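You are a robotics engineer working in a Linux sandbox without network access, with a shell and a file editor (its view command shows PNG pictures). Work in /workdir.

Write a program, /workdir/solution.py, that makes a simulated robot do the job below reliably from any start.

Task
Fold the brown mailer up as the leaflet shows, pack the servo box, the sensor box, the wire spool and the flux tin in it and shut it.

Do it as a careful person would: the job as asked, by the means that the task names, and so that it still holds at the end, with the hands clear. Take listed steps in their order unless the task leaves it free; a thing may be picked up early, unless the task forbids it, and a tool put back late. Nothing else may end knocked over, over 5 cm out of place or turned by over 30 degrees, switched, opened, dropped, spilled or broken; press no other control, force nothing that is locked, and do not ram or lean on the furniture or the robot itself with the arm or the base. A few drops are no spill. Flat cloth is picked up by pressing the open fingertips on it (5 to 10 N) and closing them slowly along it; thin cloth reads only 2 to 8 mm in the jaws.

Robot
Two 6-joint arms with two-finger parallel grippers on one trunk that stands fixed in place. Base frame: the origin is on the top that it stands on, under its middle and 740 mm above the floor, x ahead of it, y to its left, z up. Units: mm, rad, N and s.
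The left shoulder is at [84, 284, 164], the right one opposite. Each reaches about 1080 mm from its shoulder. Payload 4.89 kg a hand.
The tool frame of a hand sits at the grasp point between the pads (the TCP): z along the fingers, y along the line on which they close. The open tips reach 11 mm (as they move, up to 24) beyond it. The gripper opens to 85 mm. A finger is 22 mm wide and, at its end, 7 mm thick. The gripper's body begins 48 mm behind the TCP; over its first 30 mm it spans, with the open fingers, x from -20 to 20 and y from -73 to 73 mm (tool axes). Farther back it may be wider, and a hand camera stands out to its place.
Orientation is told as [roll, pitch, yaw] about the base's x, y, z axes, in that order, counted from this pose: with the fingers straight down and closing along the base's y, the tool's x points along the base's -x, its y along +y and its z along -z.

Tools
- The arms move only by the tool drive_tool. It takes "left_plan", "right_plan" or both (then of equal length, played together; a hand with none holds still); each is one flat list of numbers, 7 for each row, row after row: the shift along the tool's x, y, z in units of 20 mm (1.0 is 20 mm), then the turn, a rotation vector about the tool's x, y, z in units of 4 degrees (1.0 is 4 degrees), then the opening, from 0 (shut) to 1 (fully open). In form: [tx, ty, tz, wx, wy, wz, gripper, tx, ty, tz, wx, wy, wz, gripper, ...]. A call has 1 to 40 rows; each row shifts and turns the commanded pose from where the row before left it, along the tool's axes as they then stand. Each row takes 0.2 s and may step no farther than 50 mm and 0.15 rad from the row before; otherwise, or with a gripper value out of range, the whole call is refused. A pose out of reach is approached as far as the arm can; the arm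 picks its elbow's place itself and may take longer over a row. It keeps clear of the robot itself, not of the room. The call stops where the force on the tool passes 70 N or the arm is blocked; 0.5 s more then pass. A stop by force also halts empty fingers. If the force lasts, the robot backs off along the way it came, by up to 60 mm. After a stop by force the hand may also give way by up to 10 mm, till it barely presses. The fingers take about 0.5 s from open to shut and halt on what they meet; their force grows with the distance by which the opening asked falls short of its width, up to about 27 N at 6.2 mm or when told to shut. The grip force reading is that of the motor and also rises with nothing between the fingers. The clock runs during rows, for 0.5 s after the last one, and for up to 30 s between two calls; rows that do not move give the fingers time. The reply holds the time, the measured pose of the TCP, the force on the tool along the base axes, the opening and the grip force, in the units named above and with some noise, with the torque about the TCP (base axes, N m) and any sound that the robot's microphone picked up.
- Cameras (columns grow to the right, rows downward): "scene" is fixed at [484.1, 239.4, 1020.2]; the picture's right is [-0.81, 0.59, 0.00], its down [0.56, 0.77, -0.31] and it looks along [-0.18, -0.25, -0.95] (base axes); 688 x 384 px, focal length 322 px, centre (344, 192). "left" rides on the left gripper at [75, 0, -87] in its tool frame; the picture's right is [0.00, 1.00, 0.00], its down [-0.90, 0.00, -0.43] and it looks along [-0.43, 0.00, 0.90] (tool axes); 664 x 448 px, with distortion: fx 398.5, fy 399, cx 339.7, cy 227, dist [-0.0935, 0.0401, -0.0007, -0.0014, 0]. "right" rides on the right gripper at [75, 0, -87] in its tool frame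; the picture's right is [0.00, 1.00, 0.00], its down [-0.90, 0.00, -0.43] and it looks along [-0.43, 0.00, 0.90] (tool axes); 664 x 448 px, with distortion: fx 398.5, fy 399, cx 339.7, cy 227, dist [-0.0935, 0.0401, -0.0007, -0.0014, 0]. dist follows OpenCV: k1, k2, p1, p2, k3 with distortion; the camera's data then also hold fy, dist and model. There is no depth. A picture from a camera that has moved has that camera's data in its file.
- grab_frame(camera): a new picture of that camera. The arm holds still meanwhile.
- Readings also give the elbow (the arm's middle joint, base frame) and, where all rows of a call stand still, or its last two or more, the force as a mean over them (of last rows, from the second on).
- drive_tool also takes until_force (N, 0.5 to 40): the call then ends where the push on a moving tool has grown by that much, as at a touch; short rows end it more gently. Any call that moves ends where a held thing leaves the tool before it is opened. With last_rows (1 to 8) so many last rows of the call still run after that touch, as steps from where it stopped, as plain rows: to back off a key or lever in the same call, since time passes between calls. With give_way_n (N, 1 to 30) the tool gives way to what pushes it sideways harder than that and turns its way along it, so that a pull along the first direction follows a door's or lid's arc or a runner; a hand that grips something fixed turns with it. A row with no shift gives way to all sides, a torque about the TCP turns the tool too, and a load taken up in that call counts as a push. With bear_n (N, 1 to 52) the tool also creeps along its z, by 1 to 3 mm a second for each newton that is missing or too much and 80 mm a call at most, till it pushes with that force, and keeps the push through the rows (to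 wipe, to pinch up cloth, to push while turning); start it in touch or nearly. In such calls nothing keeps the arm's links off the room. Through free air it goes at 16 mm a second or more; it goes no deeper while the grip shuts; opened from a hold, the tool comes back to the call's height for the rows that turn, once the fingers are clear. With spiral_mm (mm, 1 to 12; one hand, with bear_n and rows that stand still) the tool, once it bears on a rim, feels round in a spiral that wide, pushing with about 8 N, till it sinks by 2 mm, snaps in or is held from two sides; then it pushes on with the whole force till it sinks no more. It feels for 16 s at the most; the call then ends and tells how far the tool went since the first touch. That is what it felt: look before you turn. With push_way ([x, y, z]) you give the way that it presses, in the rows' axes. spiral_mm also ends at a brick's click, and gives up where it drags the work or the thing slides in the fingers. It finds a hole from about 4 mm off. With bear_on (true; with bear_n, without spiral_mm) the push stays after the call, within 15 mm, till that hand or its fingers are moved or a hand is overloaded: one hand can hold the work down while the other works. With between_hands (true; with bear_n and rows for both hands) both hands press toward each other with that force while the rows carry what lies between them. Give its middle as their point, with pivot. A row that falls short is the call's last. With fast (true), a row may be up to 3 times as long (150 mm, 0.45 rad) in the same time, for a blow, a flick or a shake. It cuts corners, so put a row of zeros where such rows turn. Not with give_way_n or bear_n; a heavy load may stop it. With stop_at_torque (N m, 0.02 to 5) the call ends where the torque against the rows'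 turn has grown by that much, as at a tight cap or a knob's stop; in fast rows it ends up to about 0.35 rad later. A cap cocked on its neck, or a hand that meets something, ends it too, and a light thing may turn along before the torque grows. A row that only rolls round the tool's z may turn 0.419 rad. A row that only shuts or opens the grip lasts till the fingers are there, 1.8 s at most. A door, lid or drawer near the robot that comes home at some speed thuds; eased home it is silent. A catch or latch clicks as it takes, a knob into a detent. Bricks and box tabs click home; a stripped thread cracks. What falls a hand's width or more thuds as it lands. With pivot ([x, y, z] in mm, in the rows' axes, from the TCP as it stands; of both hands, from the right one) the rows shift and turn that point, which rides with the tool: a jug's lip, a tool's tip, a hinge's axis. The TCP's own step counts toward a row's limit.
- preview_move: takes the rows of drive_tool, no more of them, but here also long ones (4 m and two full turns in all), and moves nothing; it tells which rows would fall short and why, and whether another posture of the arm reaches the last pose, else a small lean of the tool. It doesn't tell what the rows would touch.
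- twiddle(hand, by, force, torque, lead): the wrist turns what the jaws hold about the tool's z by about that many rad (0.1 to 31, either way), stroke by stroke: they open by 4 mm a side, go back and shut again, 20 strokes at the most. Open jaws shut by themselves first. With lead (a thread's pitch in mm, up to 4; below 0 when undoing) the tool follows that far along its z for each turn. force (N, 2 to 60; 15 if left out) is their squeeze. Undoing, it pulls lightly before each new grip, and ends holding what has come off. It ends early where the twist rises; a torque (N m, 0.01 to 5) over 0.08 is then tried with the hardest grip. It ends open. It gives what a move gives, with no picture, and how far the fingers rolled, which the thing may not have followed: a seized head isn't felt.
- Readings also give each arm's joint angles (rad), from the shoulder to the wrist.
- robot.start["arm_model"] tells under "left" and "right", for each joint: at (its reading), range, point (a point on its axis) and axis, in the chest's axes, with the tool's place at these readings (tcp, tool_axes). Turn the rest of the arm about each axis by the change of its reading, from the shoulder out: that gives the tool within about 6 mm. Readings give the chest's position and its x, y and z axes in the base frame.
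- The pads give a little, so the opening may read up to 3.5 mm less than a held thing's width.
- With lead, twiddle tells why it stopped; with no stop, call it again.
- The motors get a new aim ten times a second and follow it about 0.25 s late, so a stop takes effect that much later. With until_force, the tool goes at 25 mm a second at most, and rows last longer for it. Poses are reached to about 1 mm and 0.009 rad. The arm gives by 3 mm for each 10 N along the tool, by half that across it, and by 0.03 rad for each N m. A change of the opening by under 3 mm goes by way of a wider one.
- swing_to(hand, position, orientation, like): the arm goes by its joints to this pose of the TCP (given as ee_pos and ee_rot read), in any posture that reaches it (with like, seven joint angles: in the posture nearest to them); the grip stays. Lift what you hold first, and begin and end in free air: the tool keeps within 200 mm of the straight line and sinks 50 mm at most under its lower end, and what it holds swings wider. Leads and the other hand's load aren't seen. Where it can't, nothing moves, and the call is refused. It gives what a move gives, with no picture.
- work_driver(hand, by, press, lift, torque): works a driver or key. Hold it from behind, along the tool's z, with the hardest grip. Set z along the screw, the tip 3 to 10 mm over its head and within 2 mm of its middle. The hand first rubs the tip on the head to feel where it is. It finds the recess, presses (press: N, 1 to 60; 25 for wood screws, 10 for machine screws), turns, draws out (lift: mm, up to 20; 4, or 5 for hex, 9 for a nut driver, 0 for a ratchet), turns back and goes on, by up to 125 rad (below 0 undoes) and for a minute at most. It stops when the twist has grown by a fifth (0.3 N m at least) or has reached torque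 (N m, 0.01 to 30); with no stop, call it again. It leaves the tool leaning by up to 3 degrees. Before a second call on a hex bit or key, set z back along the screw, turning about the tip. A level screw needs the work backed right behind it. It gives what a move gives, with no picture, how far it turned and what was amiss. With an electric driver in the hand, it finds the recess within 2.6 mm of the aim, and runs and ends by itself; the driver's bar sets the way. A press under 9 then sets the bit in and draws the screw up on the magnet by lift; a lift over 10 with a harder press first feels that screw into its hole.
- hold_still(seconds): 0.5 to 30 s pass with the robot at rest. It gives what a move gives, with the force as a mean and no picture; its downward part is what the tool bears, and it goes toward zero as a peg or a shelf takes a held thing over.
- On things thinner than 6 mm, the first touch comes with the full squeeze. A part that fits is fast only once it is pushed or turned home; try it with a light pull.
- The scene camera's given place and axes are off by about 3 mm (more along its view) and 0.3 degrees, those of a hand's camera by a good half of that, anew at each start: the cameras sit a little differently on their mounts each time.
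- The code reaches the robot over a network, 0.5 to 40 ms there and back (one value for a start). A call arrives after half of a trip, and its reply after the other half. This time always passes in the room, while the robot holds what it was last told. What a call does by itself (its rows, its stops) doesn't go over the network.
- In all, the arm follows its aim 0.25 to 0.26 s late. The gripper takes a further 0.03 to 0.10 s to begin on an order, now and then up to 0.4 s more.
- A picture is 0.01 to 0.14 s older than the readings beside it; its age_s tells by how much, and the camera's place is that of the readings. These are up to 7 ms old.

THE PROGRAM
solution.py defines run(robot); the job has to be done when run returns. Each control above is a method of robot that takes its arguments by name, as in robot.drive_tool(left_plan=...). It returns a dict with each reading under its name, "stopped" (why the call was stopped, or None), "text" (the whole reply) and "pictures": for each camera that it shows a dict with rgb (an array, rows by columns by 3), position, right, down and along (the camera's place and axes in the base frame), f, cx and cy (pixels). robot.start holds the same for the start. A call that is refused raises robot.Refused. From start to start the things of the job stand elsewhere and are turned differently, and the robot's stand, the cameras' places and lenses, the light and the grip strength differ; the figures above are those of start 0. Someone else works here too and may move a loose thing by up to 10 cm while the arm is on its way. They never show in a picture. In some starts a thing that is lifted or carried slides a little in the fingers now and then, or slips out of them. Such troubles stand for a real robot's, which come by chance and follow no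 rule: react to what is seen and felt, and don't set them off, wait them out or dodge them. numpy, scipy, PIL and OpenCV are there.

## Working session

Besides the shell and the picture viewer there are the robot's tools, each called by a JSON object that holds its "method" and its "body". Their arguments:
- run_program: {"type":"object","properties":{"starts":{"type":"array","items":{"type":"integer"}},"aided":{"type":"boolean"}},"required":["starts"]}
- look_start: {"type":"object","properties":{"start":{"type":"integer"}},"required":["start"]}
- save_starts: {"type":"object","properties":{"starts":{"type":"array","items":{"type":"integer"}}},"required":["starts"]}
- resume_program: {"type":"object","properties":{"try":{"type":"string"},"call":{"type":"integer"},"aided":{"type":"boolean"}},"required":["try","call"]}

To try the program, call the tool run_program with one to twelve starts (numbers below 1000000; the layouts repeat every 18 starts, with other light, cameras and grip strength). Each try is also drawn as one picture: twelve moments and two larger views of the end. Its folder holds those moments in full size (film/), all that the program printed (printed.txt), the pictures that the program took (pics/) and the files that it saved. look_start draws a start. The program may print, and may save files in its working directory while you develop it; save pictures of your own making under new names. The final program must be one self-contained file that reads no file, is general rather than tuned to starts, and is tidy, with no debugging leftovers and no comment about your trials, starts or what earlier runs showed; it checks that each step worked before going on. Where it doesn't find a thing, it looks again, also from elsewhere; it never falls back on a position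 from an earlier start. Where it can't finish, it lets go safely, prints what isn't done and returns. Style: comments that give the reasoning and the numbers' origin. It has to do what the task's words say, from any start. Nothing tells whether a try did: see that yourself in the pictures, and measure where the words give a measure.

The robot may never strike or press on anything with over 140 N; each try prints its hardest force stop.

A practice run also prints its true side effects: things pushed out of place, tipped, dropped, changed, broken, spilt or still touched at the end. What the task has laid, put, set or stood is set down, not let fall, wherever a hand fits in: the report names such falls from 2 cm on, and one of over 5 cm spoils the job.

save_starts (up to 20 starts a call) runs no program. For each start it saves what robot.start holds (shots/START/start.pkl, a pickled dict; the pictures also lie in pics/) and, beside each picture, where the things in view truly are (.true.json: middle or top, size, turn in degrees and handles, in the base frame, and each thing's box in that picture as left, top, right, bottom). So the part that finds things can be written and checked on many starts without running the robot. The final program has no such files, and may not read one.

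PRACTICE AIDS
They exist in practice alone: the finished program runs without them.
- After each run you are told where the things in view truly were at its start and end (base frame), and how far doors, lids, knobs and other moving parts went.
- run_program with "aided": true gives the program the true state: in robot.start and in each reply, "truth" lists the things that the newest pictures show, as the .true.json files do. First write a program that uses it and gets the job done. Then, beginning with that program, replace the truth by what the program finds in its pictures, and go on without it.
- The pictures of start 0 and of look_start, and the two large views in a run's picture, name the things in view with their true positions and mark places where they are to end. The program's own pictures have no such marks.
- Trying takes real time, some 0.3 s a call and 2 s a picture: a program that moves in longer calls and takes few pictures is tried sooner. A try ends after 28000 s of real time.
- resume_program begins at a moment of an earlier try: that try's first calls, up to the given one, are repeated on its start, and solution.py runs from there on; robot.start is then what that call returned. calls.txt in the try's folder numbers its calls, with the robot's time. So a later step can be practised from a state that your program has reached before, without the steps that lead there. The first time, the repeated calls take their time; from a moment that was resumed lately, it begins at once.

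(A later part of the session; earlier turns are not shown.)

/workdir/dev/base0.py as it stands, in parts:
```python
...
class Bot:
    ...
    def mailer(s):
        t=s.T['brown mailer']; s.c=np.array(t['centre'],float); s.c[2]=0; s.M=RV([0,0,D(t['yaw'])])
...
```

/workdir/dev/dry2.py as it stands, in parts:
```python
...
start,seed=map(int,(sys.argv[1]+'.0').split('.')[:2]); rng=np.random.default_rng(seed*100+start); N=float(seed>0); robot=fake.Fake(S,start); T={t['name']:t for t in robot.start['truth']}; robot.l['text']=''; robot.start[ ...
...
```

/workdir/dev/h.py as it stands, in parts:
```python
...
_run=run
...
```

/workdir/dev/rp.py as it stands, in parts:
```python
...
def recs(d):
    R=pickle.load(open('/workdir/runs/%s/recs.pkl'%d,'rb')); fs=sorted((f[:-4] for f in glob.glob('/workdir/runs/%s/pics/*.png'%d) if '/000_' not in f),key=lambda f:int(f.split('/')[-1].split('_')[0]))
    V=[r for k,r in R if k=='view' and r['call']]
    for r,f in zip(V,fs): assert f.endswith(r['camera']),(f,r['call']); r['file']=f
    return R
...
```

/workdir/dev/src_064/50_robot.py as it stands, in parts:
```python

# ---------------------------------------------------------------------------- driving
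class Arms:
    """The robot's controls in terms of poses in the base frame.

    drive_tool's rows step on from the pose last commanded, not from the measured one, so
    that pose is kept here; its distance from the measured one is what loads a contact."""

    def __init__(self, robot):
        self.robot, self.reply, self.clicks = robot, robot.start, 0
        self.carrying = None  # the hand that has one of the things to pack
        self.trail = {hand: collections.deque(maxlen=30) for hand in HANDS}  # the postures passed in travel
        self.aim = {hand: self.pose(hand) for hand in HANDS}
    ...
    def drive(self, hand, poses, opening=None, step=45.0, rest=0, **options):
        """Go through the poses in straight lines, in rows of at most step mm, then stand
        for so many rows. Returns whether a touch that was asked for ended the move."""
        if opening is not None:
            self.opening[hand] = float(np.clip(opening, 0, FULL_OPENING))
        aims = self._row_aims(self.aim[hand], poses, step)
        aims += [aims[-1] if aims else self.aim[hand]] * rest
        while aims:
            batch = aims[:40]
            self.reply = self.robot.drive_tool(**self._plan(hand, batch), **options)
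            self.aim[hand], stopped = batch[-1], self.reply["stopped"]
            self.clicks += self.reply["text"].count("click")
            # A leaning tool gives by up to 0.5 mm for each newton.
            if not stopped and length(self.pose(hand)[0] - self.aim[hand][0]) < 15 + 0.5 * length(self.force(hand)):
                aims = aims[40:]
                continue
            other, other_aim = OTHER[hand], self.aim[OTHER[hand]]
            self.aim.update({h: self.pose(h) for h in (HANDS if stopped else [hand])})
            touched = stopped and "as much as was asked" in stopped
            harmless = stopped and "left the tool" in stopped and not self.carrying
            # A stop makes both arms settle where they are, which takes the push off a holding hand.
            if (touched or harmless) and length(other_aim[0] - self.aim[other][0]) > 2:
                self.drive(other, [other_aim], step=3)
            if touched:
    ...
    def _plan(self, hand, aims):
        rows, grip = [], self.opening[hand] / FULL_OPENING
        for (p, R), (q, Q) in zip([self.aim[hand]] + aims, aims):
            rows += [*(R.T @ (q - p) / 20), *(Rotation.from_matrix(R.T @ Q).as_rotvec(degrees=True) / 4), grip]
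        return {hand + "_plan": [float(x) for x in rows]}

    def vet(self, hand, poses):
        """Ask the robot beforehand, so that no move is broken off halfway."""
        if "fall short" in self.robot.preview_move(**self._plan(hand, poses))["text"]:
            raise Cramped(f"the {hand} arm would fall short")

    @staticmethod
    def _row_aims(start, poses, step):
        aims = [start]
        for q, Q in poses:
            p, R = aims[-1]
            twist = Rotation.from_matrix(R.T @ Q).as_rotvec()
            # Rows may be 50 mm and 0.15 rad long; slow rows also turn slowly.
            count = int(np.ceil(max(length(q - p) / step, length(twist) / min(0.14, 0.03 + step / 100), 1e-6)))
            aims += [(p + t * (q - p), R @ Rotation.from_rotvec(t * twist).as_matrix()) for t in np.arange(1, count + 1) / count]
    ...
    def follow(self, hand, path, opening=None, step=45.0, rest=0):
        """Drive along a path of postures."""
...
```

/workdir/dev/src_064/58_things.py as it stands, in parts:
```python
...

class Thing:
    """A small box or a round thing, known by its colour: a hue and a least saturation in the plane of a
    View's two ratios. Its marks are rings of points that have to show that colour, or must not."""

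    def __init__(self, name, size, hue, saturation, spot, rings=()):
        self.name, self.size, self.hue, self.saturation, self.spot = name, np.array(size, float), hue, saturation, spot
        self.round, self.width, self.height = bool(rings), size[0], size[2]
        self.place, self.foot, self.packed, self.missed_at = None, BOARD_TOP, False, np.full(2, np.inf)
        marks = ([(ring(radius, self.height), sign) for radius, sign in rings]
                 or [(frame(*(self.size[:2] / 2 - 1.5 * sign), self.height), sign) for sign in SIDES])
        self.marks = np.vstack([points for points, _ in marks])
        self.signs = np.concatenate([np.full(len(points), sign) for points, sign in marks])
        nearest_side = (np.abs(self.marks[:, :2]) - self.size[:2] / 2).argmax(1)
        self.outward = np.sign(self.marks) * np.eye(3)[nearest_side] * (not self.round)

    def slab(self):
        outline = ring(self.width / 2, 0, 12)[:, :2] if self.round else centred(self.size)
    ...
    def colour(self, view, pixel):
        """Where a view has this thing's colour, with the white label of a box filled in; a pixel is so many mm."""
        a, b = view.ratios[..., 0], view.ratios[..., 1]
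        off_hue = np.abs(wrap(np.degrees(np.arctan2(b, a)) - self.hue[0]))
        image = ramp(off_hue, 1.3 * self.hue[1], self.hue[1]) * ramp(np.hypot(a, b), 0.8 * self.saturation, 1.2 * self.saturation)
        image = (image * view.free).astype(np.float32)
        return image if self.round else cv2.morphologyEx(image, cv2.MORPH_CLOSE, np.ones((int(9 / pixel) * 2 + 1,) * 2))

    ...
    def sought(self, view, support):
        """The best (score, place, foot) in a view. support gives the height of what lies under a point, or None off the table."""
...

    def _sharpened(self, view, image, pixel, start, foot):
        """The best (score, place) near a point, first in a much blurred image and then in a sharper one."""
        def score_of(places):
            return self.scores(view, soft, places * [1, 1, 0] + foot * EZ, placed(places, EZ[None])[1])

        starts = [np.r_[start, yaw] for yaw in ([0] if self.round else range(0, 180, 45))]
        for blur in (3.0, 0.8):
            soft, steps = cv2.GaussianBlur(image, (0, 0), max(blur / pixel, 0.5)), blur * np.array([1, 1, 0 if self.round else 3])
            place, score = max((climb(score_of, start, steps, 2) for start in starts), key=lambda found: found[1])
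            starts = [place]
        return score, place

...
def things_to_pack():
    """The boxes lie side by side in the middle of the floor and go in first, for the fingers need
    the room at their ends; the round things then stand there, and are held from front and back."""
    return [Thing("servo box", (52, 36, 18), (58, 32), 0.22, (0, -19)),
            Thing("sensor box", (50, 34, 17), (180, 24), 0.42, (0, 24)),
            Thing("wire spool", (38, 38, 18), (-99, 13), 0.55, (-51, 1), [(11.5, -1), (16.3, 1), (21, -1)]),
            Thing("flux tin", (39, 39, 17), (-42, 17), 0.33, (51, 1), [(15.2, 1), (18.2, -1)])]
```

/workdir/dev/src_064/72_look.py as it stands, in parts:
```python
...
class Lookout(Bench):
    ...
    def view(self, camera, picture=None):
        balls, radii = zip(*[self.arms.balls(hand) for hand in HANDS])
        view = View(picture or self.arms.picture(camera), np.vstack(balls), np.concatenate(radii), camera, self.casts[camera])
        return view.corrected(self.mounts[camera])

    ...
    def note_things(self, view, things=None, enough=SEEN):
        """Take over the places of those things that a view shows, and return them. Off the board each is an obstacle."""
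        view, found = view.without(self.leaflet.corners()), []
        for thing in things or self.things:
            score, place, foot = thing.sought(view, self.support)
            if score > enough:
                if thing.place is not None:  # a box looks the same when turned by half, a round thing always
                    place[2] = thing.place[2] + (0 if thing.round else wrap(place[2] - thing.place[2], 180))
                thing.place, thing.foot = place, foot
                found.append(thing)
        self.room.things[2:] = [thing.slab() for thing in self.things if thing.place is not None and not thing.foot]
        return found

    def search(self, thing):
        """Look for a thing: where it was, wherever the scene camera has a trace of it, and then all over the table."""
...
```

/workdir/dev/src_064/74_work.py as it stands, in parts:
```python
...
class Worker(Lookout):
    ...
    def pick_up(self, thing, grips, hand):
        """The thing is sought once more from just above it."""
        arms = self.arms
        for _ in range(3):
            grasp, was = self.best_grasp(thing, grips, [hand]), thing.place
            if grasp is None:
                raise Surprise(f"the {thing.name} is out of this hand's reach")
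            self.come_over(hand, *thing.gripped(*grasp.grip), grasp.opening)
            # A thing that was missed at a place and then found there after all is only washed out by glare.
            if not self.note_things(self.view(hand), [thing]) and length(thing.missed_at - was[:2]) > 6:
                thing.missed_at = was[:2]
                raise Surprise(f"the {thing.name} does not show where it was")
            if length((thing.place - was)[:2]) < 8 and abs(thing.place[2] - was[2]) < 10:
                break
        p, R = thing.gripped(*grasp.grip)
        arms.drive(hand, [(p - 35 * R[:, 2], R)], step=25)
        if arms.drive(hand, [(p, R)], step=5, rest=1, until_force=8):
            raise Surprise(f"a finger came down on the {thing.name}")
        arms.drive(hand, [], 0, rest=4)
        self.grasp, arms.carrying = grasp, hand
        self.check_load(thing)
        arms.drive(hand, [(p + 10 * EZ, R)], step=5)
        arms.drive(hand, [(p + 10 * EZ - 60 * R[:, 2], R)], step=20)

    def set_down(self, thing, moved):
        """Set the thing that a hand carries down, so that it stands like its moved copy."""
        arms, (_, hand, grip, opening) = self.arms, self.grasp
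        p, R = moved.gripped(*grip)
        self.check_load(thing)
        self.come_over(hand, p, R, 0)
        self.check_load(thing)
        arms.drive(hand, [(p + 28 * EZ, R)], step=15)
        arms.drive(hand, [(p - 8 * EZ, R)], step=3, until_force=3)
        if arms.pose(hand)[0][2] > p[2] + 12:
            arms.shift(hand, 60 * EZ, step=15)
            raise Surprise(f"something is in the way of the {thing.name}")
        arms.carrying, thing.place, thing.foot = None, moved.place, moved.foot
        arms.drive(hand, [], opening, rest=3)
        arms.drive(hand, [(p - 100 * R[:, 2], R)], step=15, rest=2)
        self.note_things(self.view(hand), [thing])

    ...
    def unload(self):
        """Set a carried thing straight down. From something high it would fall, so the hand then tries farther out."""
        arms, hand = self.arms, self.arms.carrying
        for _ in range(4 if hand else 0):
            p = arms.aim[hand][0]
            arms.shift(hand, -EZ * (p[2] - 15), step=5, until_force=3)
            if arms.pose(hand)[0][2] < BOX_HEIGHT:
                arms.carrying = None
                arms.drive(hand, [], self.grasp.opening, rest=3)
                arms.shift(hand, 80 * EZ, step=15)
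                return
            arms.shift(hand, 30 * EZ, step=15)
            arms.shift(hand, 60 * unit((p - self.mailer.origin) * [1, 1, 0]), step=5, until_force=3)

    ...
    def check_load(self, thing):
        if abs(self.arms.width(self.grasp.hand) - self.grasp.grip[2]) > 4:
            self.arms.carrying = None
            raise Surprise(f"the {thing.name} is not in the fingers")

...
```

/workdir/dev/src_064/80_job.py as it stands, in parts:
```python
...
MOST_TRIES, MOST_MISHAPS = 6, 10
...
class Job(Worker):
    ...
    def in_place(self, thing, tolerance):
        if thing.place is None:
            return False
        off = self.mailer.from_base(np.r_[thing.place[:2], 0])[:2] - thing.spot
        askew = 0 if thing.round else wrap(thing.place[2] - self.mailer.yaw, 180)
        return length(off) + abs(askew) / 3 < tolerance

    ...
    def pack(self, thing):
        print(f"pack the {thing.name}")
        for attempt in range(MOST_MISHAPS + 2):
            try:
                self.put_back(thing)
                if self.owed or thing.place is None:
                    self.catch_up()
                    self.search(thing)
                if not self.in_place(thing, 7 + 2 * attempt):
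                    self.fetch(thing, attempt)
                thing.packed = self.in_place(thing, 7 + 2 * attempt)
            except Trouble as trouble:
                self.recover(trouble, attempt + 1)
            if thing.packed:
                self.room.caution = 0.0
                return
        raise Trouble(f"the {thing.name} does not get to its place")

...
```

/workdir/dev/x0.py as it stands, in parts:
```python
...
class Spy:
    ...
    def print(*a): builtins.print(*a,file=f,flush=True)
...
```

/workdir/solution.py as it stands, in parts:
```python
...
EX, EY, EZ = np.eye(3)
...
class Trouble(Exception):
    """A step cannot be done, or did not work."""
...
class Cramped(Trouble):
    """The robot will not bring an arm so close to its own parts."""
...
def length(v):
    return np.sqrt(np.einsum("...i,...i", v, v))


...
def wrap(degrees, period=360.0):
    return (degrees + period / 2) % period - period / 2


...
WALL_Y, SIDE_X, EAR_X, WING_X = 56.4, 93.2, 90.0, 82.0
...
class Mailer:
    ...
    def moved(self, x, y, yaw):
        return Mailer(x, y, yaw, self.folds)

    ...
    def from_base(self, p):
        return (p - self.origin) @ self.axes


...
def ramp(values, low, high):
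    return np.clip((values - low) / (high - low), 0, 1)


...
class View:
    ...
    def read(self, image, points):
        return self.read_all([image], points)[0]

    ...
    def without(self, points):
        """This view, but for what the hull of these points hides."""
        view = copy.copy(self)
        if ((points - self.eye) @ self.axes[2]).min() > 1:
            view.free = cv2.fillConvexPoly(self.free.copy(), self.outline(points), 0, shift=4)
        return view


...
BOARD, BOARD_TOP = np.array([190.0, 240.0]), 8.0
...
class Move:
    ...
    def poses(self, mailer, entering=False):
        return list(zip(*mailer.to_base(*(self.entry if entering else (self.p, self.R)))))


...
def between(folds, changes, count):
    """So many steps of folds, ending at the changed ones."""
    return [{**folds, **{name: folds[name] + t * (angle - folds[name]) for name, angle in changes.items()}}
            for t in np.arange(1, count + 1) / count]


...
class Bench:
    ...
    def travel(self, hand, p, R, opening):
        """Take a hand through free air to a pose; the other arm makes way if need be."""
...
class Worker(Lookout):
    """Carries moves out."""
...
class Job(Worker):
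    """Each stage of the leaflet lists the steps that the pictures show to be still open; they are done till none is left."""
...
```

{"method": "run_program", "body": {"starts": [2], "aided": true}}

```text
start 2: the program ran to its end; ended at 90 s after 55 calls; force stops 0; side effects: flux tin was dropped, not set down; flux tin was let fall 14 cm into its place; picture: runs/067_start2/film.png
truly, at the start (base frame, mm): brown mailer middle [323.0, -148.0, 2.0], turned 96.0 degrees; servo box middle [182.0, 310.0, 17.0], turned -95.0 degrees; brown mailer inside top [319.0, -149.0, 3.0], turned 96.0 degrees; sensor box middle [282.0, 203.0, 17.0], turned -105.0 degrees; wire spool middle [168.0, 221.0, 17.0], turned -99.0 degrees; flux tin middle [296.0, 292.0, 17.0], turned -79.0 degrees; packing board middle [234.0, 256.0, 4.0], turned -99.0 degrees; brown mailer right front ear middle [395.0, -26.0, 2.0], turned to -0.0 degrees (shut 90.0, open 0.0); brown mailer front wall middle [408.0, -140.0, 2.0], turned to -0.0 degrees (shut 90.0, open 0.0); brown mailer left front ear middle [418.0, -254.0, 2.0], turned to -0.0 degrees (shut 90.0, open 0.0); brown mailer right outer wall middle [311.0, -26.0, 2.0], turned to -0.0 degrees (shut 90.0, open 0.0); brown mailer right wall top middle [308.0, 6.0, 2.0], turned to 0.0 degrees (shut 90.0, open 0.0); brown mailer right inner wall middle [305.0, 38.0, 2.0], turned to 0.0 degrees (shut 90.0, open 0.0); brown mailer left outer wall middle [335.0, -270.0, 2.0], turned to -0.0 degrees (shut 90.0, open 0.0); brown mailer left wall top middle [338.0, -302.0, 2.0], turned to 0.0 degrees (shut 90.0, open 0.0); brown mailer right back ear middle [228.0, -42.0, 2.0], turned to 0.0 degrees (shut 90.0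, open 0.0)
truly, at the end (base frame, mm): brown mailer middle [323.0, -148.0, 2.0], turned 96.0 degrees; servo box middle [182.0, 310.0, 17.0], turned -95.0 degrees; brown mailer inside top [319.0, -149.0, 3.0], turned 96.0 degrees; sensor box middle [282.0, 203.0, 17.0], turned -105.0 degrees; wire spool middle [168.0, 221.0, 17.0], turned -99.0 degrees; flux tin middle [323.0, 287.0, 17.0], turned -122.0 degrees; packing board middle [234.0, 256.0, 4.0], turned -99.0 degrees; brown mailer tuck flap middle [74.0, -173.0, 2.0], turned to -0.0 degrees (shut 90.0, open 0.0); brown mailer lid middle [154.0, -165.0, 2.0], turned to -0.0 degrees (shut 90.0, open 0.0); brown mailer right lid wing middle [143.0, -62.0, 2.0], turned to 0.0 degrees (shut 90.0, open 0.0); brown mailer left lid wing middle [163.0, -268.0, 2.0], turned to 0.0 degrees (shut 90.0, open 0.0); brown mailer back wall middle [238.0, -157.0, 2.0], turned to -0.0 degrees (shut 90.0, open 0.0); brown mailer right back ear middle [228.0, -42.0, 2.0], turned to 0.0 degrees (shut 90.0, open 0.0); brown mailer left back ear middle [250.0, -271.0, 2.0], turned to 0.0 degrees (shut 90.0, open 0.0); brown mailer right inner wall middle [305.0, 38.0, 2.0], turned to 0.0 degrees (shut 90.0, open 0.0); mailer leaflet middle [-176.0, -100.0, 133.0], turned 89.0 degrees
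truly, parts that move: brown mailer right front ear turns from 90 (shut) to 0 (open) degrees: -0 at the start, -0 to -0 on the way, -0 at the end; brown mailer front wall turns from 90 (shut) to 0 (open) degrees: -0 at the start, -0 to -0 on the way, -0 at the end; brown mailer left front ear turns from 90 (shut) to 0 (open) degrees: -0 at the start, -0 to -0 on the way, -0 at the end; brown mailer right outer wall turns from 90 (shut) to 0 (open) degrees: -0 at the start, -0 to -0 on the way, -0 at the end; brown mailer right wall top turns from 90 (shut) to 0 (open) degrees: 0 at the start, 0 to 0 on the way, 0 at the end; brown mailer right inner wall turns from 90 (shut) to 0 (open) degrees: 0 at the start, 0 to 0 on the way, 0 at the end; brown mailer left outer wall turns from 90 (shut) to 0 (open) degrees: -0 at the start, -0 to -0 on the way, -0 at the end; brown mailer left wall top turns from 90 (shut) to 0 (open) degrees: 0 at the start, 0 to 0 on the way, 0 at the end
```

```bash
cd /workdir && cp dev/solution_064.py solution.py; grep "(PV\|(ERR\|FLIP" runs/067_start2/log.txt | cut -c1-520
```

```text
[0 t0] (PV 14 0.5s [-18. -58. 213. 154. 157. -18.] every row is in reach )
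[2 t5] (PV 23 0.2s [ 40.  25. 142. 168. 157.  40.] every row is in reach )
[4 t10] (PV 31 0.2s [ -22.  -72.  164.   33.  140. -289.] every row is in reach )
[7 t18] (PV 8 0.8s [  9. -44. 163. 108. 133. 112.] every row is in reach )
[8 t22] (PV 10 0.1s [  -1.  -78.  201.  124.  157. -158.] every row is in reach )
[10 t25] (PV 31 0.3s [  44.   -0.  202.  196.   96. -168.] every row is in reach )
[12 t32] (PV 39 0.2s [ 86.   1. 187. 208. 140. 244.] every row is in reach )
[15 t42] (PV 11 0.1s [ 102.   15.  219.  277.  156. -159.] every row is in reach )
[16 t45] (PV 31 0.2s [ 64. -49. 118.  72. 131. 169.] every row is in reach )
[18 t52] (PV 31 0.2s [  -4.    1.  188.  134.  130. -273.] every row is in reach )
[20 t59] (PV 12 0.2s [  9. -50. 216. 155. 134. 113.] every row is in reach )
[22 t63] (PV 14 0.6s [  16.  -23.  226.  203.  157. -246.] every row is in reach )
[24 t68] (PV 3 0.1s [ 70.  30. 202. 149. 213. -45.] every row is in reach )
[25 t70] (PV 7 0.1s [ 62.  29. 218. 168. 218. -51.] every row is in reach )
[27 t74] (PV 2 0.1s [ 57.  29. 227. 179. 222. -55.] every row is in reach )
[28 t74] (PV 3 0.1s [ 57.  27. 226. 176. 222. -55.] every row is in reach )
[29 t76] (PV 28 0.1s [ 65.  27. 211. 157. 216. -48.] every row is in reach )
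[31 t84] (PV 4 0.1s [  82.   61.  207.   37.  274. -244.] left hand would fall short: row 3, 4 (row 3: the arm would meet the robot's body; short by 16.0 mm and 0.0 rad; no clear posture reaches the last pose from here; it does with the tool turned by [-0.14, 0.14, -0.175] rad about the base axes) )
[32 t85] (ERR Trouble("the left arm was stopped: stopped in row 3 (left hand): the arm was blocked (arm near the robot's body); the commanded pose is now the measured one") )
[32 t85] (PV 33 1.0s [  82.   57.  207.   32.  274. -244.] left hand would fall short: row 2, 3, 4, 5, 6, 7, 8, 9, 10, 11, 12, 13, 14, 15, 16, 17, 18, 19, 20, 21, 22, 23, 24, 25, 26, 27, 28, 29, 30, 31, 32, 33 (row 2: the arm would meet the robot's body; short by 3.0 mm and 0.07 rad; another posture of the arm reaches the last pose) )
[33 t88] (ERR Cramped('the left arm fell short') )
[33 t88] (PV 34 0.6s [  82.   56.  206.   33.  274. -241.] left hand would fall short: row 1, 2, 3, 4, 5, 6, 7, 8, 9, 10, 11, 12, 13, 14, 15, 16, 17, 18, 19, 20, 21, 22, 23, 24, 25, 26, 27, 28, 29, 30, 31, 32, 33, 34 (row 1: the arm would meet the robot's body; short by 3.0 mm and 0.07 rad; another posture of the arm reaches the last pose) )
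[33 t88] (ERR Cramped('previews only') )
[33 t88] (PV 6 0.4s [  82.   56.  206.   33.  274. -241.] every row is in reach )
[33 t88] (PV 6 0.1s [139. -56. 245. 202. 217. 135.] every row is in reach )
[33 t88] (ERR Cramped('previews only') )
```

View /tmp/s.png

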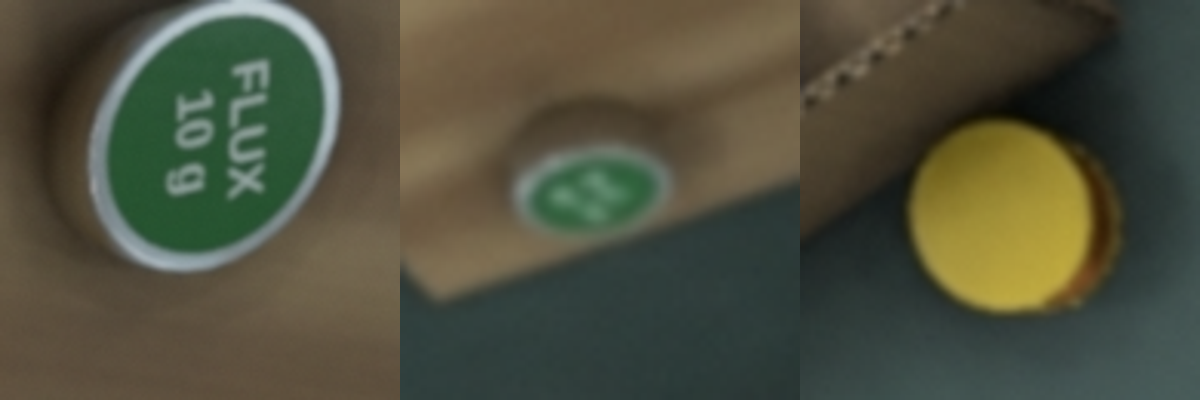

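```bash
cd /workdir && ls runs/065_start7/pics/*.png | tail -14; cat dev/rp.py | head -30; python3 - <<'E'
from PIL import Image
import glob
g=lambda s:[f for f in sorted(glob.glob('/workdir/runs/065_start%d/pics/*.png'%s)) if 'scene' not in f]
a=g(7); fs=a[-11:-8]+[a[-5],a[-3],a[-1],g(0)[-3],g(5)[-3],g(5)[-1]]
S=Image.new('RGB',(664*3,448*3))
for i,f in enumerate(fs): S.paste(Image.open(f),(664*(i%3),448*(i//3)))
S.save('/tmp/s2.png'); print(fs)
E
```

```text
runs/065_start7/pics/025_right.png
runs/065_start7/pics/028_right.png
runs/065_start7/pics/032_right.png
runs/065_start7/pics/045_right.png
runs/065_start7/pics/049_right.png
runs/065_start7/pics/051_right.png
runs/065_start7/pics/054_right.png
runs/065_start7/pics/067_right.png
runs/065_start7/pics/069_right.png
runs/065_start7/pics/072_right.png
runs/065_start7/pics/074_right.png
runs/065_start7/pics/086_right.png
runs/065_start7/pics/088_right.png
runs/065_start7/pics/091_right.png
import os; os.environ['OMP_NUM_THREADS']=os.environ['OPENBLAS_NUM_THREADS']='1'
import glob,pickle,json,sys,time
for _f in sorted(glob.glob('/workdir/src/*.py')): exec(compile(open(_f).read(),_f,'exec'))
np.set_printoptions(precision=1,suppress=True,linewidth=220)
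SHORT={k:(k if isinstance(k,str) else ''.join(w[0] for w in k[0].split())+'+-'[k[1]<0]) for k in PANELS}
@functools.lru_cache(20)
def recs(d):
    R=pickle.load(open('/workdir/runs/%s/recs.pkl'%d,'rb')); fs=sorted((f[:-4] for f in glob.glob('/workdir/runs/%s/pics/*.png'%d) if '/000_' not in f),key=lambda f:int(f.split('/')[-1].split('_')[0]))
    V=[r for k,r in R if k=='view' and r['call']]
    for r,f in zip(V,fs): assert f.endswith(r['camera']),(f,r['call']); r['file']=f
    return R
def pic(d,r):
    f=r.get('file','/workdir/runs/%s/pics/000_%s'%(d,r['camera']))
    p=json.load(open(f+'.json')); p['rgb']=cv2.imread(f+'.png')[...,::-1]; return p
@functools.lru_cache(20)
def all_casts(d):
    f='/workdir/runs/%s/casts.pkl'%d
    if not os.path.exists(f):
        out=[]
        for k,r in recs(d):
            if k=='view':
                c=[]; View(pic(d,r),r['balls'].astype(float),r['radii'].astype(float),r['camera'],c); out+=[(r['call'],r['camera'],x) for x in c]
        pickle.dump(out,open(f,'wb'))
    return pickle.load(open(f,'rb'))
def view(d,r,mask=True):
    p=pic(d,r); v=View(p,r['balls'].astype(float),r['radii'].astype(float),r['camera'],[c for n,cam,c in all_casts(d) if n<r['call'] and cam==r['camera']]).corrected(r['mount']); rgb=np.ascontiguousarray(p['rgb'])
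    if 'dist' in p: rgb=cv2.undistort(rgb,np.array([[v.focal[0],0,v.centre[0]],[0,v.focal[1],v.centre[1]],[0,0,1]]),np.array(p['dist'],float))
    v.rgb=rgb; v.rec=r
    if mask and r['leaflet'] is not None: v=v.without(r['leaflet']).without(r['board'])
    return v
['/workdir/runs/065_start7/pics/045_right.png', '/workdir/runs/065_start7/pics/049_right.png', '/workdir/runs/065_start7/pics/051_right.png', '/workdir/runs/065_start7/pics/072_right.png', '/workdir/runs/065_start7/pics/086_right.png', '/workdir/runs/065_start7/pics/091_right.png', '/workdir/runs/065_start0/pics/113_right.png', '/workdir/runs/065_start5/pics/113_left.png', '/workdir/runs/065_start5/pics/118_left.png']
```

View /tmp/s2.png

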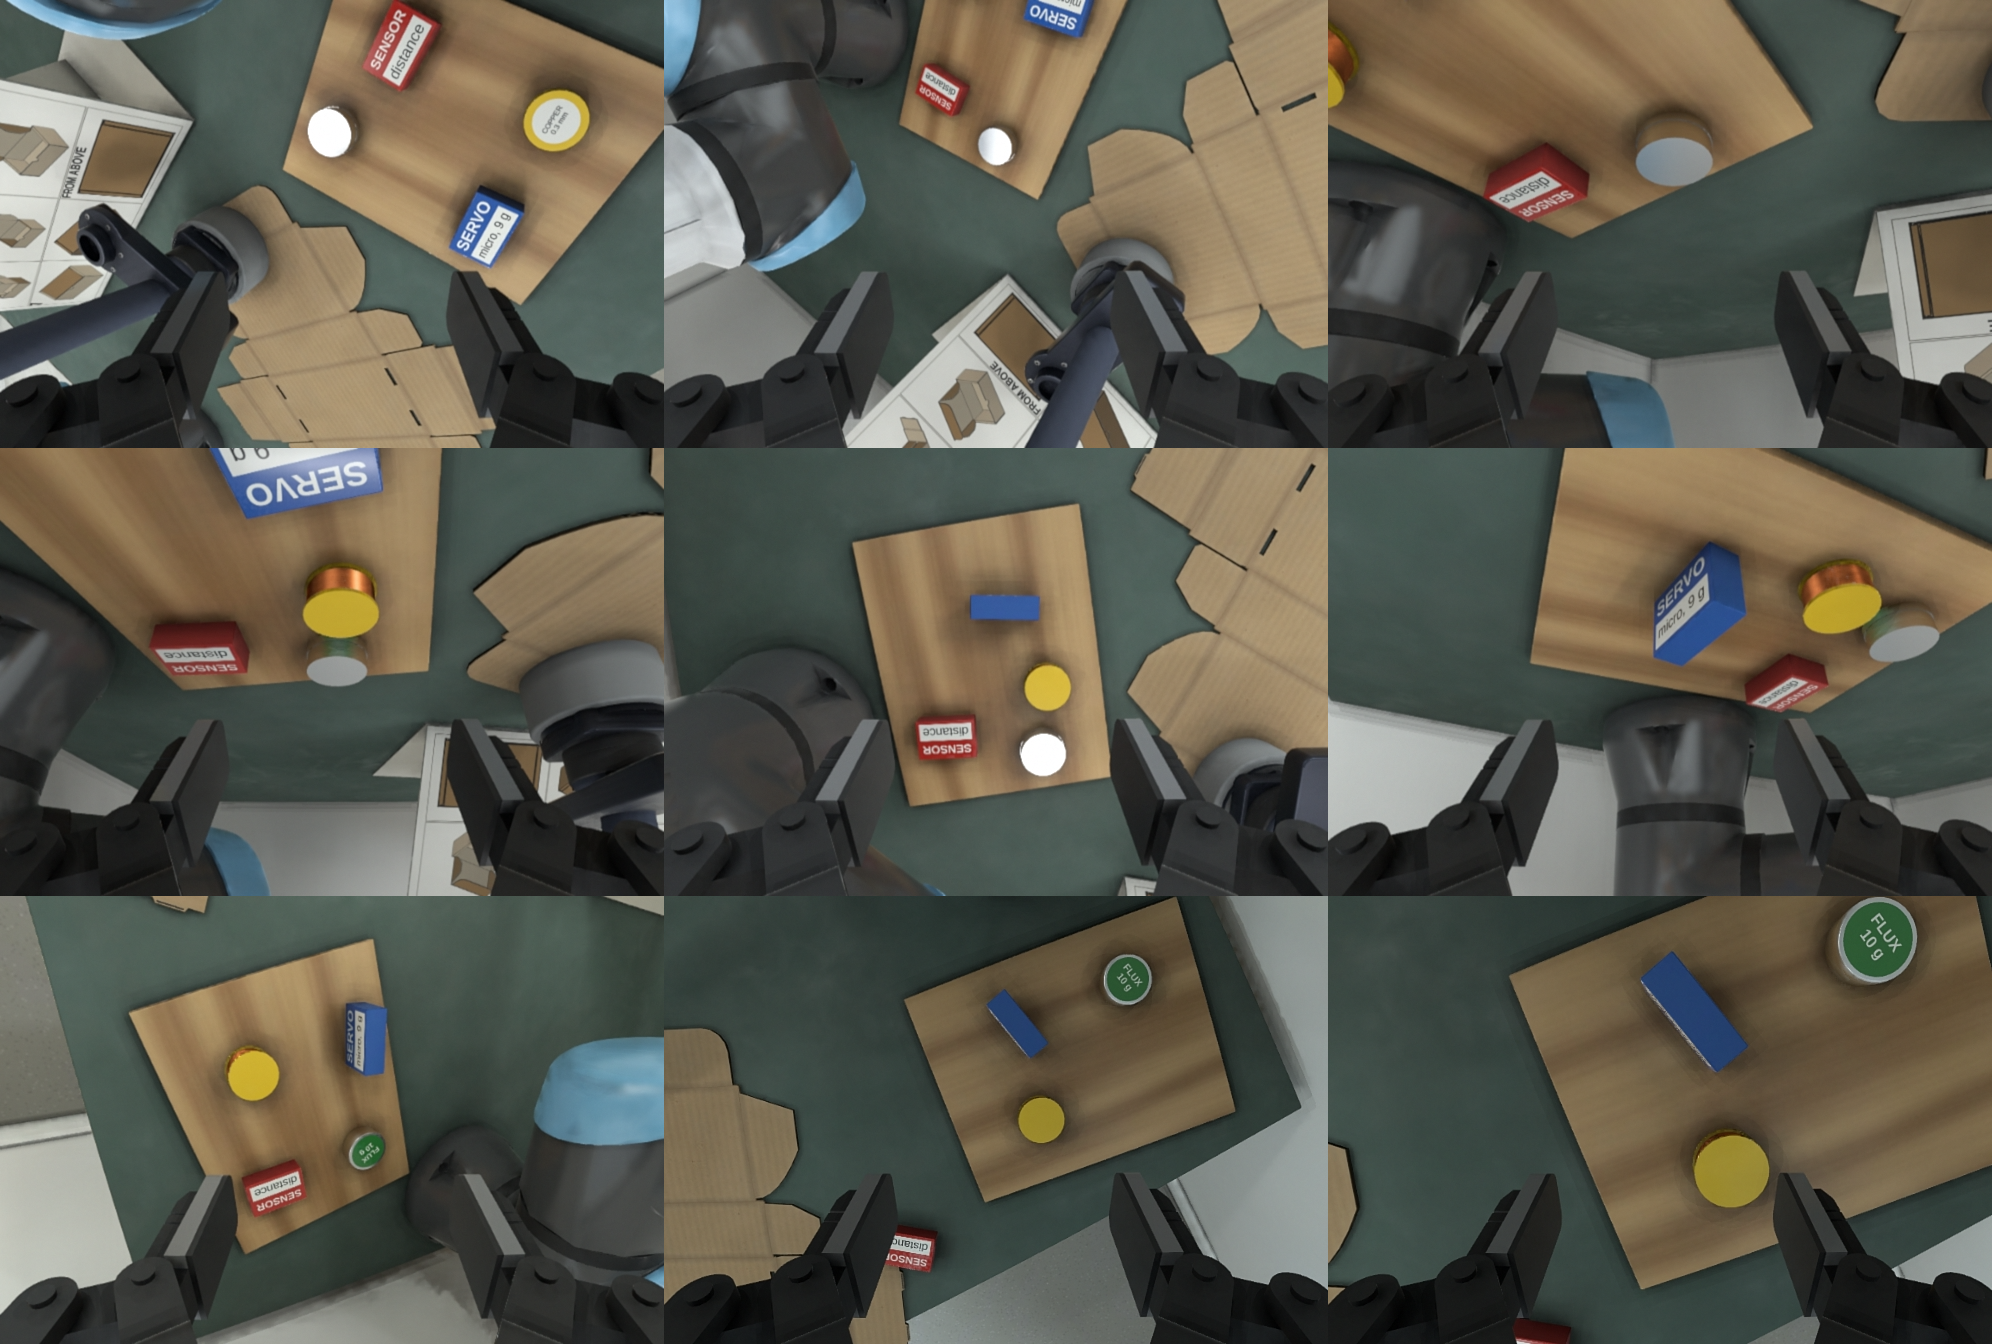

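```bash
cd /workdir && cat > /tmp/e.py <<'E'
from dev.sub import *
f='src/58_things.py'
between(f,'class Thing:','        marks = (','''Face = collections.namedtuple("Face", "size hue saturation rings")


class Thing:
    """A small box or a round thing, known by the colour of the face that lies up: a hue and a least saturation in the plane
    of a View's two ratios, or no hue for bare metal. Its marks are rings of points that have to show that colour, or must not."""

    def __init__(self, name, spot, *faces):
        self.name, self.spot, self.faces = name, spot, faces
        self.place, self.foot, self.packed, self.missed_at = None, BOARD_TOP, False, np.full(2, np.inf)
        self.lifted = False  # and not set down since: outside the fingers it has fallen, and may lie any way up
        self.lay(faces[0])

    def lay(self, face):
        self.face, (size, self.hue, self.saturation, rings) = face, face
        self.size, self.round, self.width, self.height = np.array(size, float), bool(rings), size[0], size[2]
''')
sub(f,'''np.eye(3)[nearest_side] * (not self.round)
''','''np.eye(3)[nearest_side] * (not self.round)
        return self
''')
sub(f,'''        off_hue = np.abs(wrap(''','''        if self.hue is None:  # it mirrors the ceiling, which is pale
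            image = ramp(np.hypot(a, b), 1.3 * self.saturation, self.saturation) * ramp(view.light - np.median(view.light), 0, 0.2)
            return (image * view.free).astype(np.float32)
        off_hue = np.abs(wrap(''')
s=open(f).read(); i=s.index('    return [Thing("servo box"')
open(f,'w').write(s[:i]+'''    def box(size, hue, saturation):
        return Face(size, hue, saturation, ()), Face((size[0], size[2], size[1]), hue, saturation, ())

    spool = Face((38, 38, 18), (-99, 13), 0.55, [(11.5, -1), (16.3, 1), (21, -1)])
    tin = Face((39, 39, 17), (-42, 17), 0.33, [(15.2, 1), (18.2, -1)])
    plain = [(9, 1), (15.5, 1), (17, 1), (22, -1)]  # the undersides have no label
    return [Thing("servo box", (0, -19), *box((52, 36, 18), (58, 32), 0.22)),
            Thing("sensor box", (0, 24), *box((50, 34, 17), (180, 24), 0.42)),
            Thing("wire spool", (-51, 1), spool, spool._replace(rings=plain)),
            Thing("flux tin", (51, 1), tin, Face(tin.size, None, 0.14, plain))]
''')
f='src/72_look.py'
sub(f,'''            score, place, foot = thing.sought(view, self.support)
''','''            ways = [(*copy.copy(thing).lay(face).sought(view, self.support), face)
                    for face in (thing.faces if thing.lifted else [thing.face])]
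            score, place, foot, face = max(ways, key=lambda way: way[0])
''')
sub(f,'''                thing.place, thing.foot = place, foot
                found.append(thing)''','''                thing.place, thing.foot = place, foot
                found.append(thing.lay(face))''')
f='src/74_work.py'
sub(f,'''        self.check_load(thing)
        arms.drive(hand, [(p + 10 * EZ, R)], step=5)''','''        self.check_load(thing)
        thing.lifted = True
        arms.drive(hand, [(p + 10 * EZ, R)], step=5)''')
sub(f,"arms.carrying, thing.place, thing.foot = None, moved.place, moved.foot","arms.carrying, thing.lifted, thing.place, thing.foot = None, False, moved.place, moved.foot")
sub(f,'''        arms.carrying = None
        arms.drive(hand, [], move.opening, rest=3)''','''        arms.carrying, thing.lifted = None, False
        arms.drive(hand, [], move.opening, rest=3)''')
f='src/80_job.py'
sub(f,'''                if not self.in_place(thing, 7 + 2 * attempt):
''','''                # What has fallen into its place may lie askew on its neighbour, so it is set down anew.
                if not self.in_place(thing, 7 + 2 * attempt) or (thing.lifted and attempt < MOST_TRIES):
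''')
f='src/50_robot.py'
sub(f,'''# ---------------------------------------------------------------------------- driving
''','''# ---------------------------------------------------------------------------- driving
SHORTFALL = 15.0  # mm by which a hand may miss its aim


def farthest(poses):
    """How far some poses lead from the first one, in mm; a turn counts as at 100 mm from its axis."""
    (p, R), (places, axes) = poses[0], map(np.array, zip(*poses))
    return (length(places - p) + 100 * Rotation.from_matrix(R.T @ axes).magnitude()).max()


''')
sub(f,'''            batch = aims[:40]
''','''            batch = aims[:40]
            # An arm that is driven on against the robot's own body may swing into another posture, right through the room.
            count = self._rows_in_reach(hand, batch)
            if count < len(batch):
                if self.drive(hand, batch[:max(count - 1, 0)], step=1.01 * step, **options):
                    return True
                raise Cramped(f"the {hand} arm would fall short on its way")
''')
sub(f,"< 15 + 0.5 * length","< SHORTFALL + 0.5 * length")
between(f,'    def vet(','    @staticmethod','''    def _rows_in_reach(self, hand, aims):
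        """How many of some aims the robot says that the arm can follow. A slight lapse does not count."""
        if farthest([self.aim[hand]] + aims) < SHORTFALL:
            return len(aims)
        text = self.robot.preview_move(**self._plan(hand, aims))["text"]
        listed, miss = re.search(r"fall short: row ([\\d, ]+)", text), re.search(r"short by ([\\d.]+) mm", text)
        rows = [int(row) - 1 for row in re.findall(r"\\d+", listed[1])] if listed else []
        slight = not rows or (miss and float(miss[1]) + farthest(aims[rows[0]:rows[-1] + 1]) < SHORTFALL)
        return len(aims) if slight else rows[0]

    def vet(self, hand, poses):
        """Ask the robot beforehand, so that no move is broken off halfway."""
        if "fall short" in self.robot.preview_move(**self._plan(hand, poses))["text"]:
            raise Cramped(f"the {hand} arm would fall short")

''')
E
PYTHONPATH=. python3 /tmp/e.py; grep -n "farthest" src/*.py; grep -n "Thing(" src/*.py dev/*.py | grep -v solution_; ./build.sh; awk 'length>130' solution.py
cat > /tmp/t.py <<'E'
exec(open('/workdir/dev/rp.py').read())
import collections
for d in sys.argv[1:]:
    V=[r for k,r in recs(d) if k=='view' and r['call'] and r['camera']!='scene']
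    if not d.startswith('065'): V=V[::5]
    else: V=V[8:]
    for r in V:
        v=view(d,r,False); v=v.without(r['leaflet']); T={t['name']:t for t in r['truth']}; out=[]
        for t in things_to_pack():
            tr=T.get(t.name); foot=0.0 if not tr else tr['centre'][2]-(t.height if not 45<tr.get('tilt',0)<135 else t.size[1])/2
            res=[copy.copy(t).lay(f).sought(v,lambda p:foot) for f in t.faces]; k=int(np.argmax([x[0] for x in res]))
            want=None if not tr else int(tr.get('tilt',0)>45)
            if want==1 or (k==1 and res[1][0]>.45):
                out.append('%s want %s %.2f/%.2f err %s'%(t.name[:5],want,res[0][0],res[1][0],tr and res[k][1] is not None and np.r_[res[k][1][:2]-tr['centre'][:2],0 if t.round else wrap(res[k][1][2]-tr['yaw'],180)]))
        if out: print(d,r['file'][-9:],' | '.join(out))
E
(timeout 200 python3 /tmp/t.py 065_start7 065_start0 065_start5 > /tmp/a.txt &  timeout 200 python3 /tmp/t.py 063_start116 063_start118 063_start123 063_start137 062_start121 > /tmp/b.txt; wait); cat /tmp/a.txt /tmp/b.txt
```

```text
src/50_robot.py:6:def farthest(poses):
src/50_robot.py:89:        if farthest([self.aim[hand]] + aims) < SHORTFALL:
src/50_robot.py:94:        slight = not rows or (miss and float(miss[1]) + farthest(aims[rows[0]:rows[-1] + 1]) < SHORTFALL)
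src/74_work.py:19:    def press(self, hand, way, newtons, farthest):
src/74_work.py:26:            if gone > farthest + (5 if missing < newtons / 2 else 0):
src/58_things.py:124:    return [Thing("servo box", (0, -19), *box((52, 36, 18), (58, 32), 0.22)),
src/58_things.py:125:            Thing("sensor box", (0, 24), *box((50, 34, 17), (180, 24), 0.42)),
src/58_things.py:126:            Thing("wire spool", (-51, 1), spool, spool._replace(rings=plain)),
src/58_things.py:127:            Thing("flux tin", (51, 1), tin, Face(tin.size, None, 0.14, plain))]
            image = ramp(np.hypot(a, b), 1.3 * self.saturation, self.saturation) * ramp(view.light - np.median(view.light), 0, 0.2)
065_start7 045_right flux  want 1 0.00/0.98 err [-0.4  1.5  0. ]
065_start7 049_right flux  want 1 0.00/0.98 err [0.9 0.6 0. ]
065_start7 051_right senso want 0 0.42/0.61 err [8.5 1.6 1.5] | flux  want 1 0.00/0.99 err [0.8 1.1 0. ]
065_start7 054_right flux  want 1 0.00/0.92 err [0.8 0.6 0. ]
065_start7 067_right wire  want 1 0.43/0.99 err [0.2 0.1 0. ] | flux  want 1 0.00/0.99 err [0.7 0.2 0. ]
065_start7 069_right wire  want 1 0.37/0.96 err [-0.2  1.   0. ] | flux  want 1 0.00/0.99 err [0.6 1.1 0. ]
065_start7 072_right wire  want 1 0.40/0.96 err [0.1 1.5 0. ] | flux  want 1 0.00/0.96 err [1.3 1.3 0. ]
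065_start7 074_right wire  want 1 0.35/0.89 err [-0.3 -0.2  0. ] | flux  want 1 0.00/0.93 err [-0.4 -0.1  0. ]
065_start7 086_right servo want 1 0.40/0.93 err [-0.3  1.1  1. ] | wire  want 1 0.36/0.94 err [1.4 1.1 0. ] | flux  want 1 0.00/0.93 err [1.7 1.3 0. ]
065_start7 088_right servo want 1 0.35/0.66 err [-0.1  0.6 -1.1] | wire  want 1 0.30/0.84 err [0.5 0.6 0. ] | flux  want 1 0.00/0.98 err [1.8 0.3 0. ]
065_start7 091_right servo want 1 0.44/0.76 err [0.3 1.  0.1] | wire  want 1 0.38/0.94 err [1.1 0.1 0. ] | flux  want 1 0.00/0.95 err [2.5 0.2 0. ]
065_start0 070_right wire  want 1 0.44/0.96 err [ 0.3 -0.   0. ]
065_start0 072_right wire  want 1 0.38/0.95 err [0.9 0.2 0. ]
065_start0 075_right wire  want 1 0.49/1.00 err [ 0.2 -0.1  0. ] | flux  want 0 0.00/0.70 err [ 223.4 -252.4    0. ]
065_start0 078_right wire  want 1 0.40/1.00 err [ 1.1 -0.2  0. ]
065_start0 092_right wire  want 1 0.40/0.99 err [0.4 2.2 0. ]
065_start0 /094_left wire  want 1 0.36/0.90 err [-0.6  1.5  0. ]
065_start0 /096_left wire  want 1 0.32/0.91 err [-1.2  1.8  0. ]
065_start0 099_right wire  want 1 0.00/0.00 err False
065_start0 101_right wire  want 1 0.42/0.95 err [ 0.3 -0.   0. ]
065_start0 113_right servo want 1 0.43/0.77 err [ 0.   0.4 -0.9] | wire  want 1 0.35/0.82 err [-0.9  0.1  0. ]
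065_start0 115_right servo want 1 0.47/0.76 err [ 0.2  0.3 -2.1] | wire  want 1 0.30/0.77 err [-0.6  0.   0. ]
065_start0 118_right servo want 1 0.46/0.84 err [ 0.4 -0.3  0. ] | wire  want 1 0.34/0.81 err [-2.1 -0.8  0. ]
065_start5 031_right senso want 0 0.22/0.52 err [-3.3 -1.1  1.3]
065_start5 046_right senso want 0 0.49/0.52 err [-3.3 -0.7  1.3]
065_start5 /072_left wire  want 1 0.43/0.96 err [-0.   0.4  0. ]
065_start5 /074_left wire  want 1 0.38/0.96 err [0.1 0.1 0. ]
065_start5 076_right wire  want 1 0.43/0.98 err [-0.5 -2.5  0. ]
065_start5 079_right wire  want 1 0.41/0.99 err [0.5 1.5 0. ]
065_start5 093_right wire  want 1 0.28/0.82 err [-0.  -1.3  0. ]
065_start5 095_right wire  want 1 0.26/0.75 err [ 0.6 -0.6  0. ]
065_start5 097_right wire  want 1 0.44/0.79 err [ 2.4 -4.7  0. ]
065_start5 /101_left wire  want 1 0.44/0.97 err [-1.8  0.8  0. ]
065_start5 /113_left servo want 1 0.40/0.87 err [0.1 0.6 0.2] | wire  want 1 0.37/0.96 err [-1.2  0.1  0. ]
065_start5 /116_left servo want 1 0.42/0.86 err [0.2 1.2 0.2] | wire  want 1 0.32/0.91 err [-0.8  0.7  0. ]
065_start5 /118_left servo want 1 0.37/0.79 err [-0.3  0.7  0.2] | wire  want 1 0.36/0.91 err [-2.7 -0.5  0. ]
063_start116 /737_left flux  want None 0.00/0.67 err None
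063_start118 277_right flux  want 0 0.00/0.58 err [-719.2  379.3    0. ]
063_start118 /316_left flux  want 0 0.00/0.51 err [-453.   -18.8    0. ]
063_start118 408_right flux  want 0 0.28/0.46 err [-502.2  327.3    0. ]
063_start118 460_right flux  want 0 0.00/0.45 err [-236.2  649.6    0. ]
063_start118 505_right servo want 0 0.45/0.48 err [-14.   -6.6 -13. ]
063_start118 /609_left flux  want 0 0.43/0.56 err [-1.8 -0.6  0. ]
063_start118 /646_left flux  want 0 0.35/0.55 err [-1. -1.  0.]
063_start123 002_right senso want 0 0.59/0.64 err [-4.1 -4.5 -0.1]
063_start123 505_right flux  want 0 0.00/0.52 err [115.1 472.2   0. ]
063_start137 /140_left flux  want 0 0.00/0.51 err [-61.3 128.7   0. ]
063_start137 /244_left flux  want 0 0.00/0.57 err [-327.2  656.4    0. ]
063_start137 337_right flux  want 0 0.00/0.50 err [209.7 546.8   0. ]
063_start137 398_right flux  want 0 0.00/0.50 err [-221.1  473.1    0. ]
063_start137 /517_left flux  want 0 0.00/0.45 err [218.5 995.8   0. ]
063_start137 568_right flux  want 0 0.00/0.48 err [-61.7 130.4   0. ]
063_start137 741_right servo want 0 0.45/0.46 err [  0.2  -9.7 -59.5]
062_start121 483_right flux  want 0 0.00/0.64 err [1.2 0.6 0. ]
062_start121 /585_left flux  want 0 0.65/0.67 err [ 43.2 257.7   0. ]
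062_start121 /620_left senso want 0 0.47/0.52 err [-5.9 -1.6 12.5]
```

```bash
cd /workdir && cat > /tmp/e.py <<'E'
from dev.sub import *
f='src/50_robot.py'
s=open(f).read().replace('farthest(','extent('); open(f,'w').write(s)
f='src/58_things.py'
sub(f,'''            image = ramp(np.hypot(a, b), 1.3 * self.saturation, self.saturation) * ramp(view.light - np.median(view.light), 0, 0.2)
            return (image * view.free).astype(np.float32)''','''            grey = ramp(np.hypot(a, b), 1.3 * self.saturation, self.saturation)
            return (grey * ramp(view.light - np.median(view.light), 0, 0.2) * view.free).astype(np.float32)''')
f='src/72_look.py'
sub(f,'''            ways = [(*copy.copy(thing).lay(face).sought(view, self.support), face)
                    for face in (thing.faces if thing.lifted else [thing.face])]
            score, place, foot, face = max(ways, key=lambda way: way[0])
''','''            score, place, foot, face = max(thing.sightings(view, self.support), key=lambda sighting: sighting[0])
''')
f='src/58_things.py'
sub(f,'''    def _sharpened(''','''    def sightings(self, view, support):
        """(score, place, foot, face) for each face that may lie up. A face without a label is more easily mistaken."""
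        for i, face in enumerate(self.faces if self.lifted else [self.face]):
            score, place, foot = copy.copy(self).lay(face).sought(view, support)
            yield score - (0.15 if i else 0), place, foot, face

    def _sharpened(''')
E
PYTHONPATH=. python3 /tmp/e.py; ./build.sh; awk 'length>130' solution.py; python3 /tmp/unused.py
cat > dev/x35.py <<'E'
def RUN(robot):
    rng=np.random.default_rng(int(abs(robot.start['right_ee_pos'][2])*10)); which={int(rng.integers(0,2)),int(rng.integers(2,4))}
    old=Worker.stow
    def stow(b,h,m,t):
        i=b.things.index(t)
        if i in which:
            which.discard(i); p,R=m.poses(b.mailer)[0]; b.travel(h,p,R,0)
            y=-WALL_Y+rng.choice([-1,1])*rng.uniform(5,12); q=b.mailer.origin+b.mailer.axes@[t.spot[0],y,0]; q[2]=p[2]
            b.travel(h,q,R,0); b.arms.drive(h,[],70,rest=5); raise Trouble('INJECT slip')
        return old(b,h,m,t)
    Worker.stow=stow
    old2=Job.recover
    def recover(b,tr,n):
        old2(b,tr,n)
        for t in b.things:
            if t.lifted and t.name in robot.T: T=robot.T[t.name]; print('(TRUE',t.name,b.mailer.from_base(np.array(T['centre'])),T.get('tilt'),'face',t.faces.index(t.face),')')
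    Job.recover=recover
    _run(robot)
E
cat dev/dry.sh; timeout 300 dev/dry.sh 0.12 8.12 2>&1 | tail -8; ./build.sh 4000 0 x35.py
```

```text
never loaded ['run', '_']
doubt {'hand', 'axes'}
doubt {'hand', 'axes'}
lines 3332 >130: 0 >140: 0 max 130
87 '    return turn(np.c' '' '' --------------------- the arms
232 '    return gaps.min(' '' '' ------------------- the mailer
410 '        return (p - ' '' '' ---------------- keeping clear
603 '    return (route.by' '' '' ---------------------- driving
745 '        return self.' '' '' --------------------- pictures
843 '        return view' '' '' ------------- finding the room
994 '            for x, y' '' '' ----------- fitting the mailer
1321 '                    ' '' '' ----------- the things to pack
1455 '            Thing("f' '' '' ------------------------ moves
2095 '    return np.where(' '' '' ------------- choosing a place
2196 '        return self.' '' '' ---------------- getting about
2311 '        return self.' '' '' ---------------------- looking
2590 '        raise Troubl' '' '' ---------------------- working
3041 '                self' '' '' ---------------------- the job
[]
#!/bin/sh
cd /workdir; cat src/*.py > /tmp/dry_src.py
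for k in "$@"; do echo $k; done | xargs -P2 -I{} sh -c 'OMP_NUM_THREADS=1 OPENBLAS_NUM_THREADS=1 timeout 500 python3 dev/dry2.py {} > /tmp/dry_{}.txt 2>&1'
for k in "$@"; do echo "== $k: slides $(grep -c slide /tmp/dry_$k.txt) troubles $(grep -c '^(' /tmp/dry_$k.txt) trees $(grep -c trees /tmp/dry_$k.txt) $(grep -h 'Not fin\|Error' /tmp/dry_$k.txt) $(tail -1 /tmp/dry_$k.txt)"; done
== 0.12: slides 5 troubles 0 trees 2  END t=960 cpu=27 pics=84
== 8.12: slides 11 troubles 0 trees 4  END t=1055 cpu=45 pics=92
```

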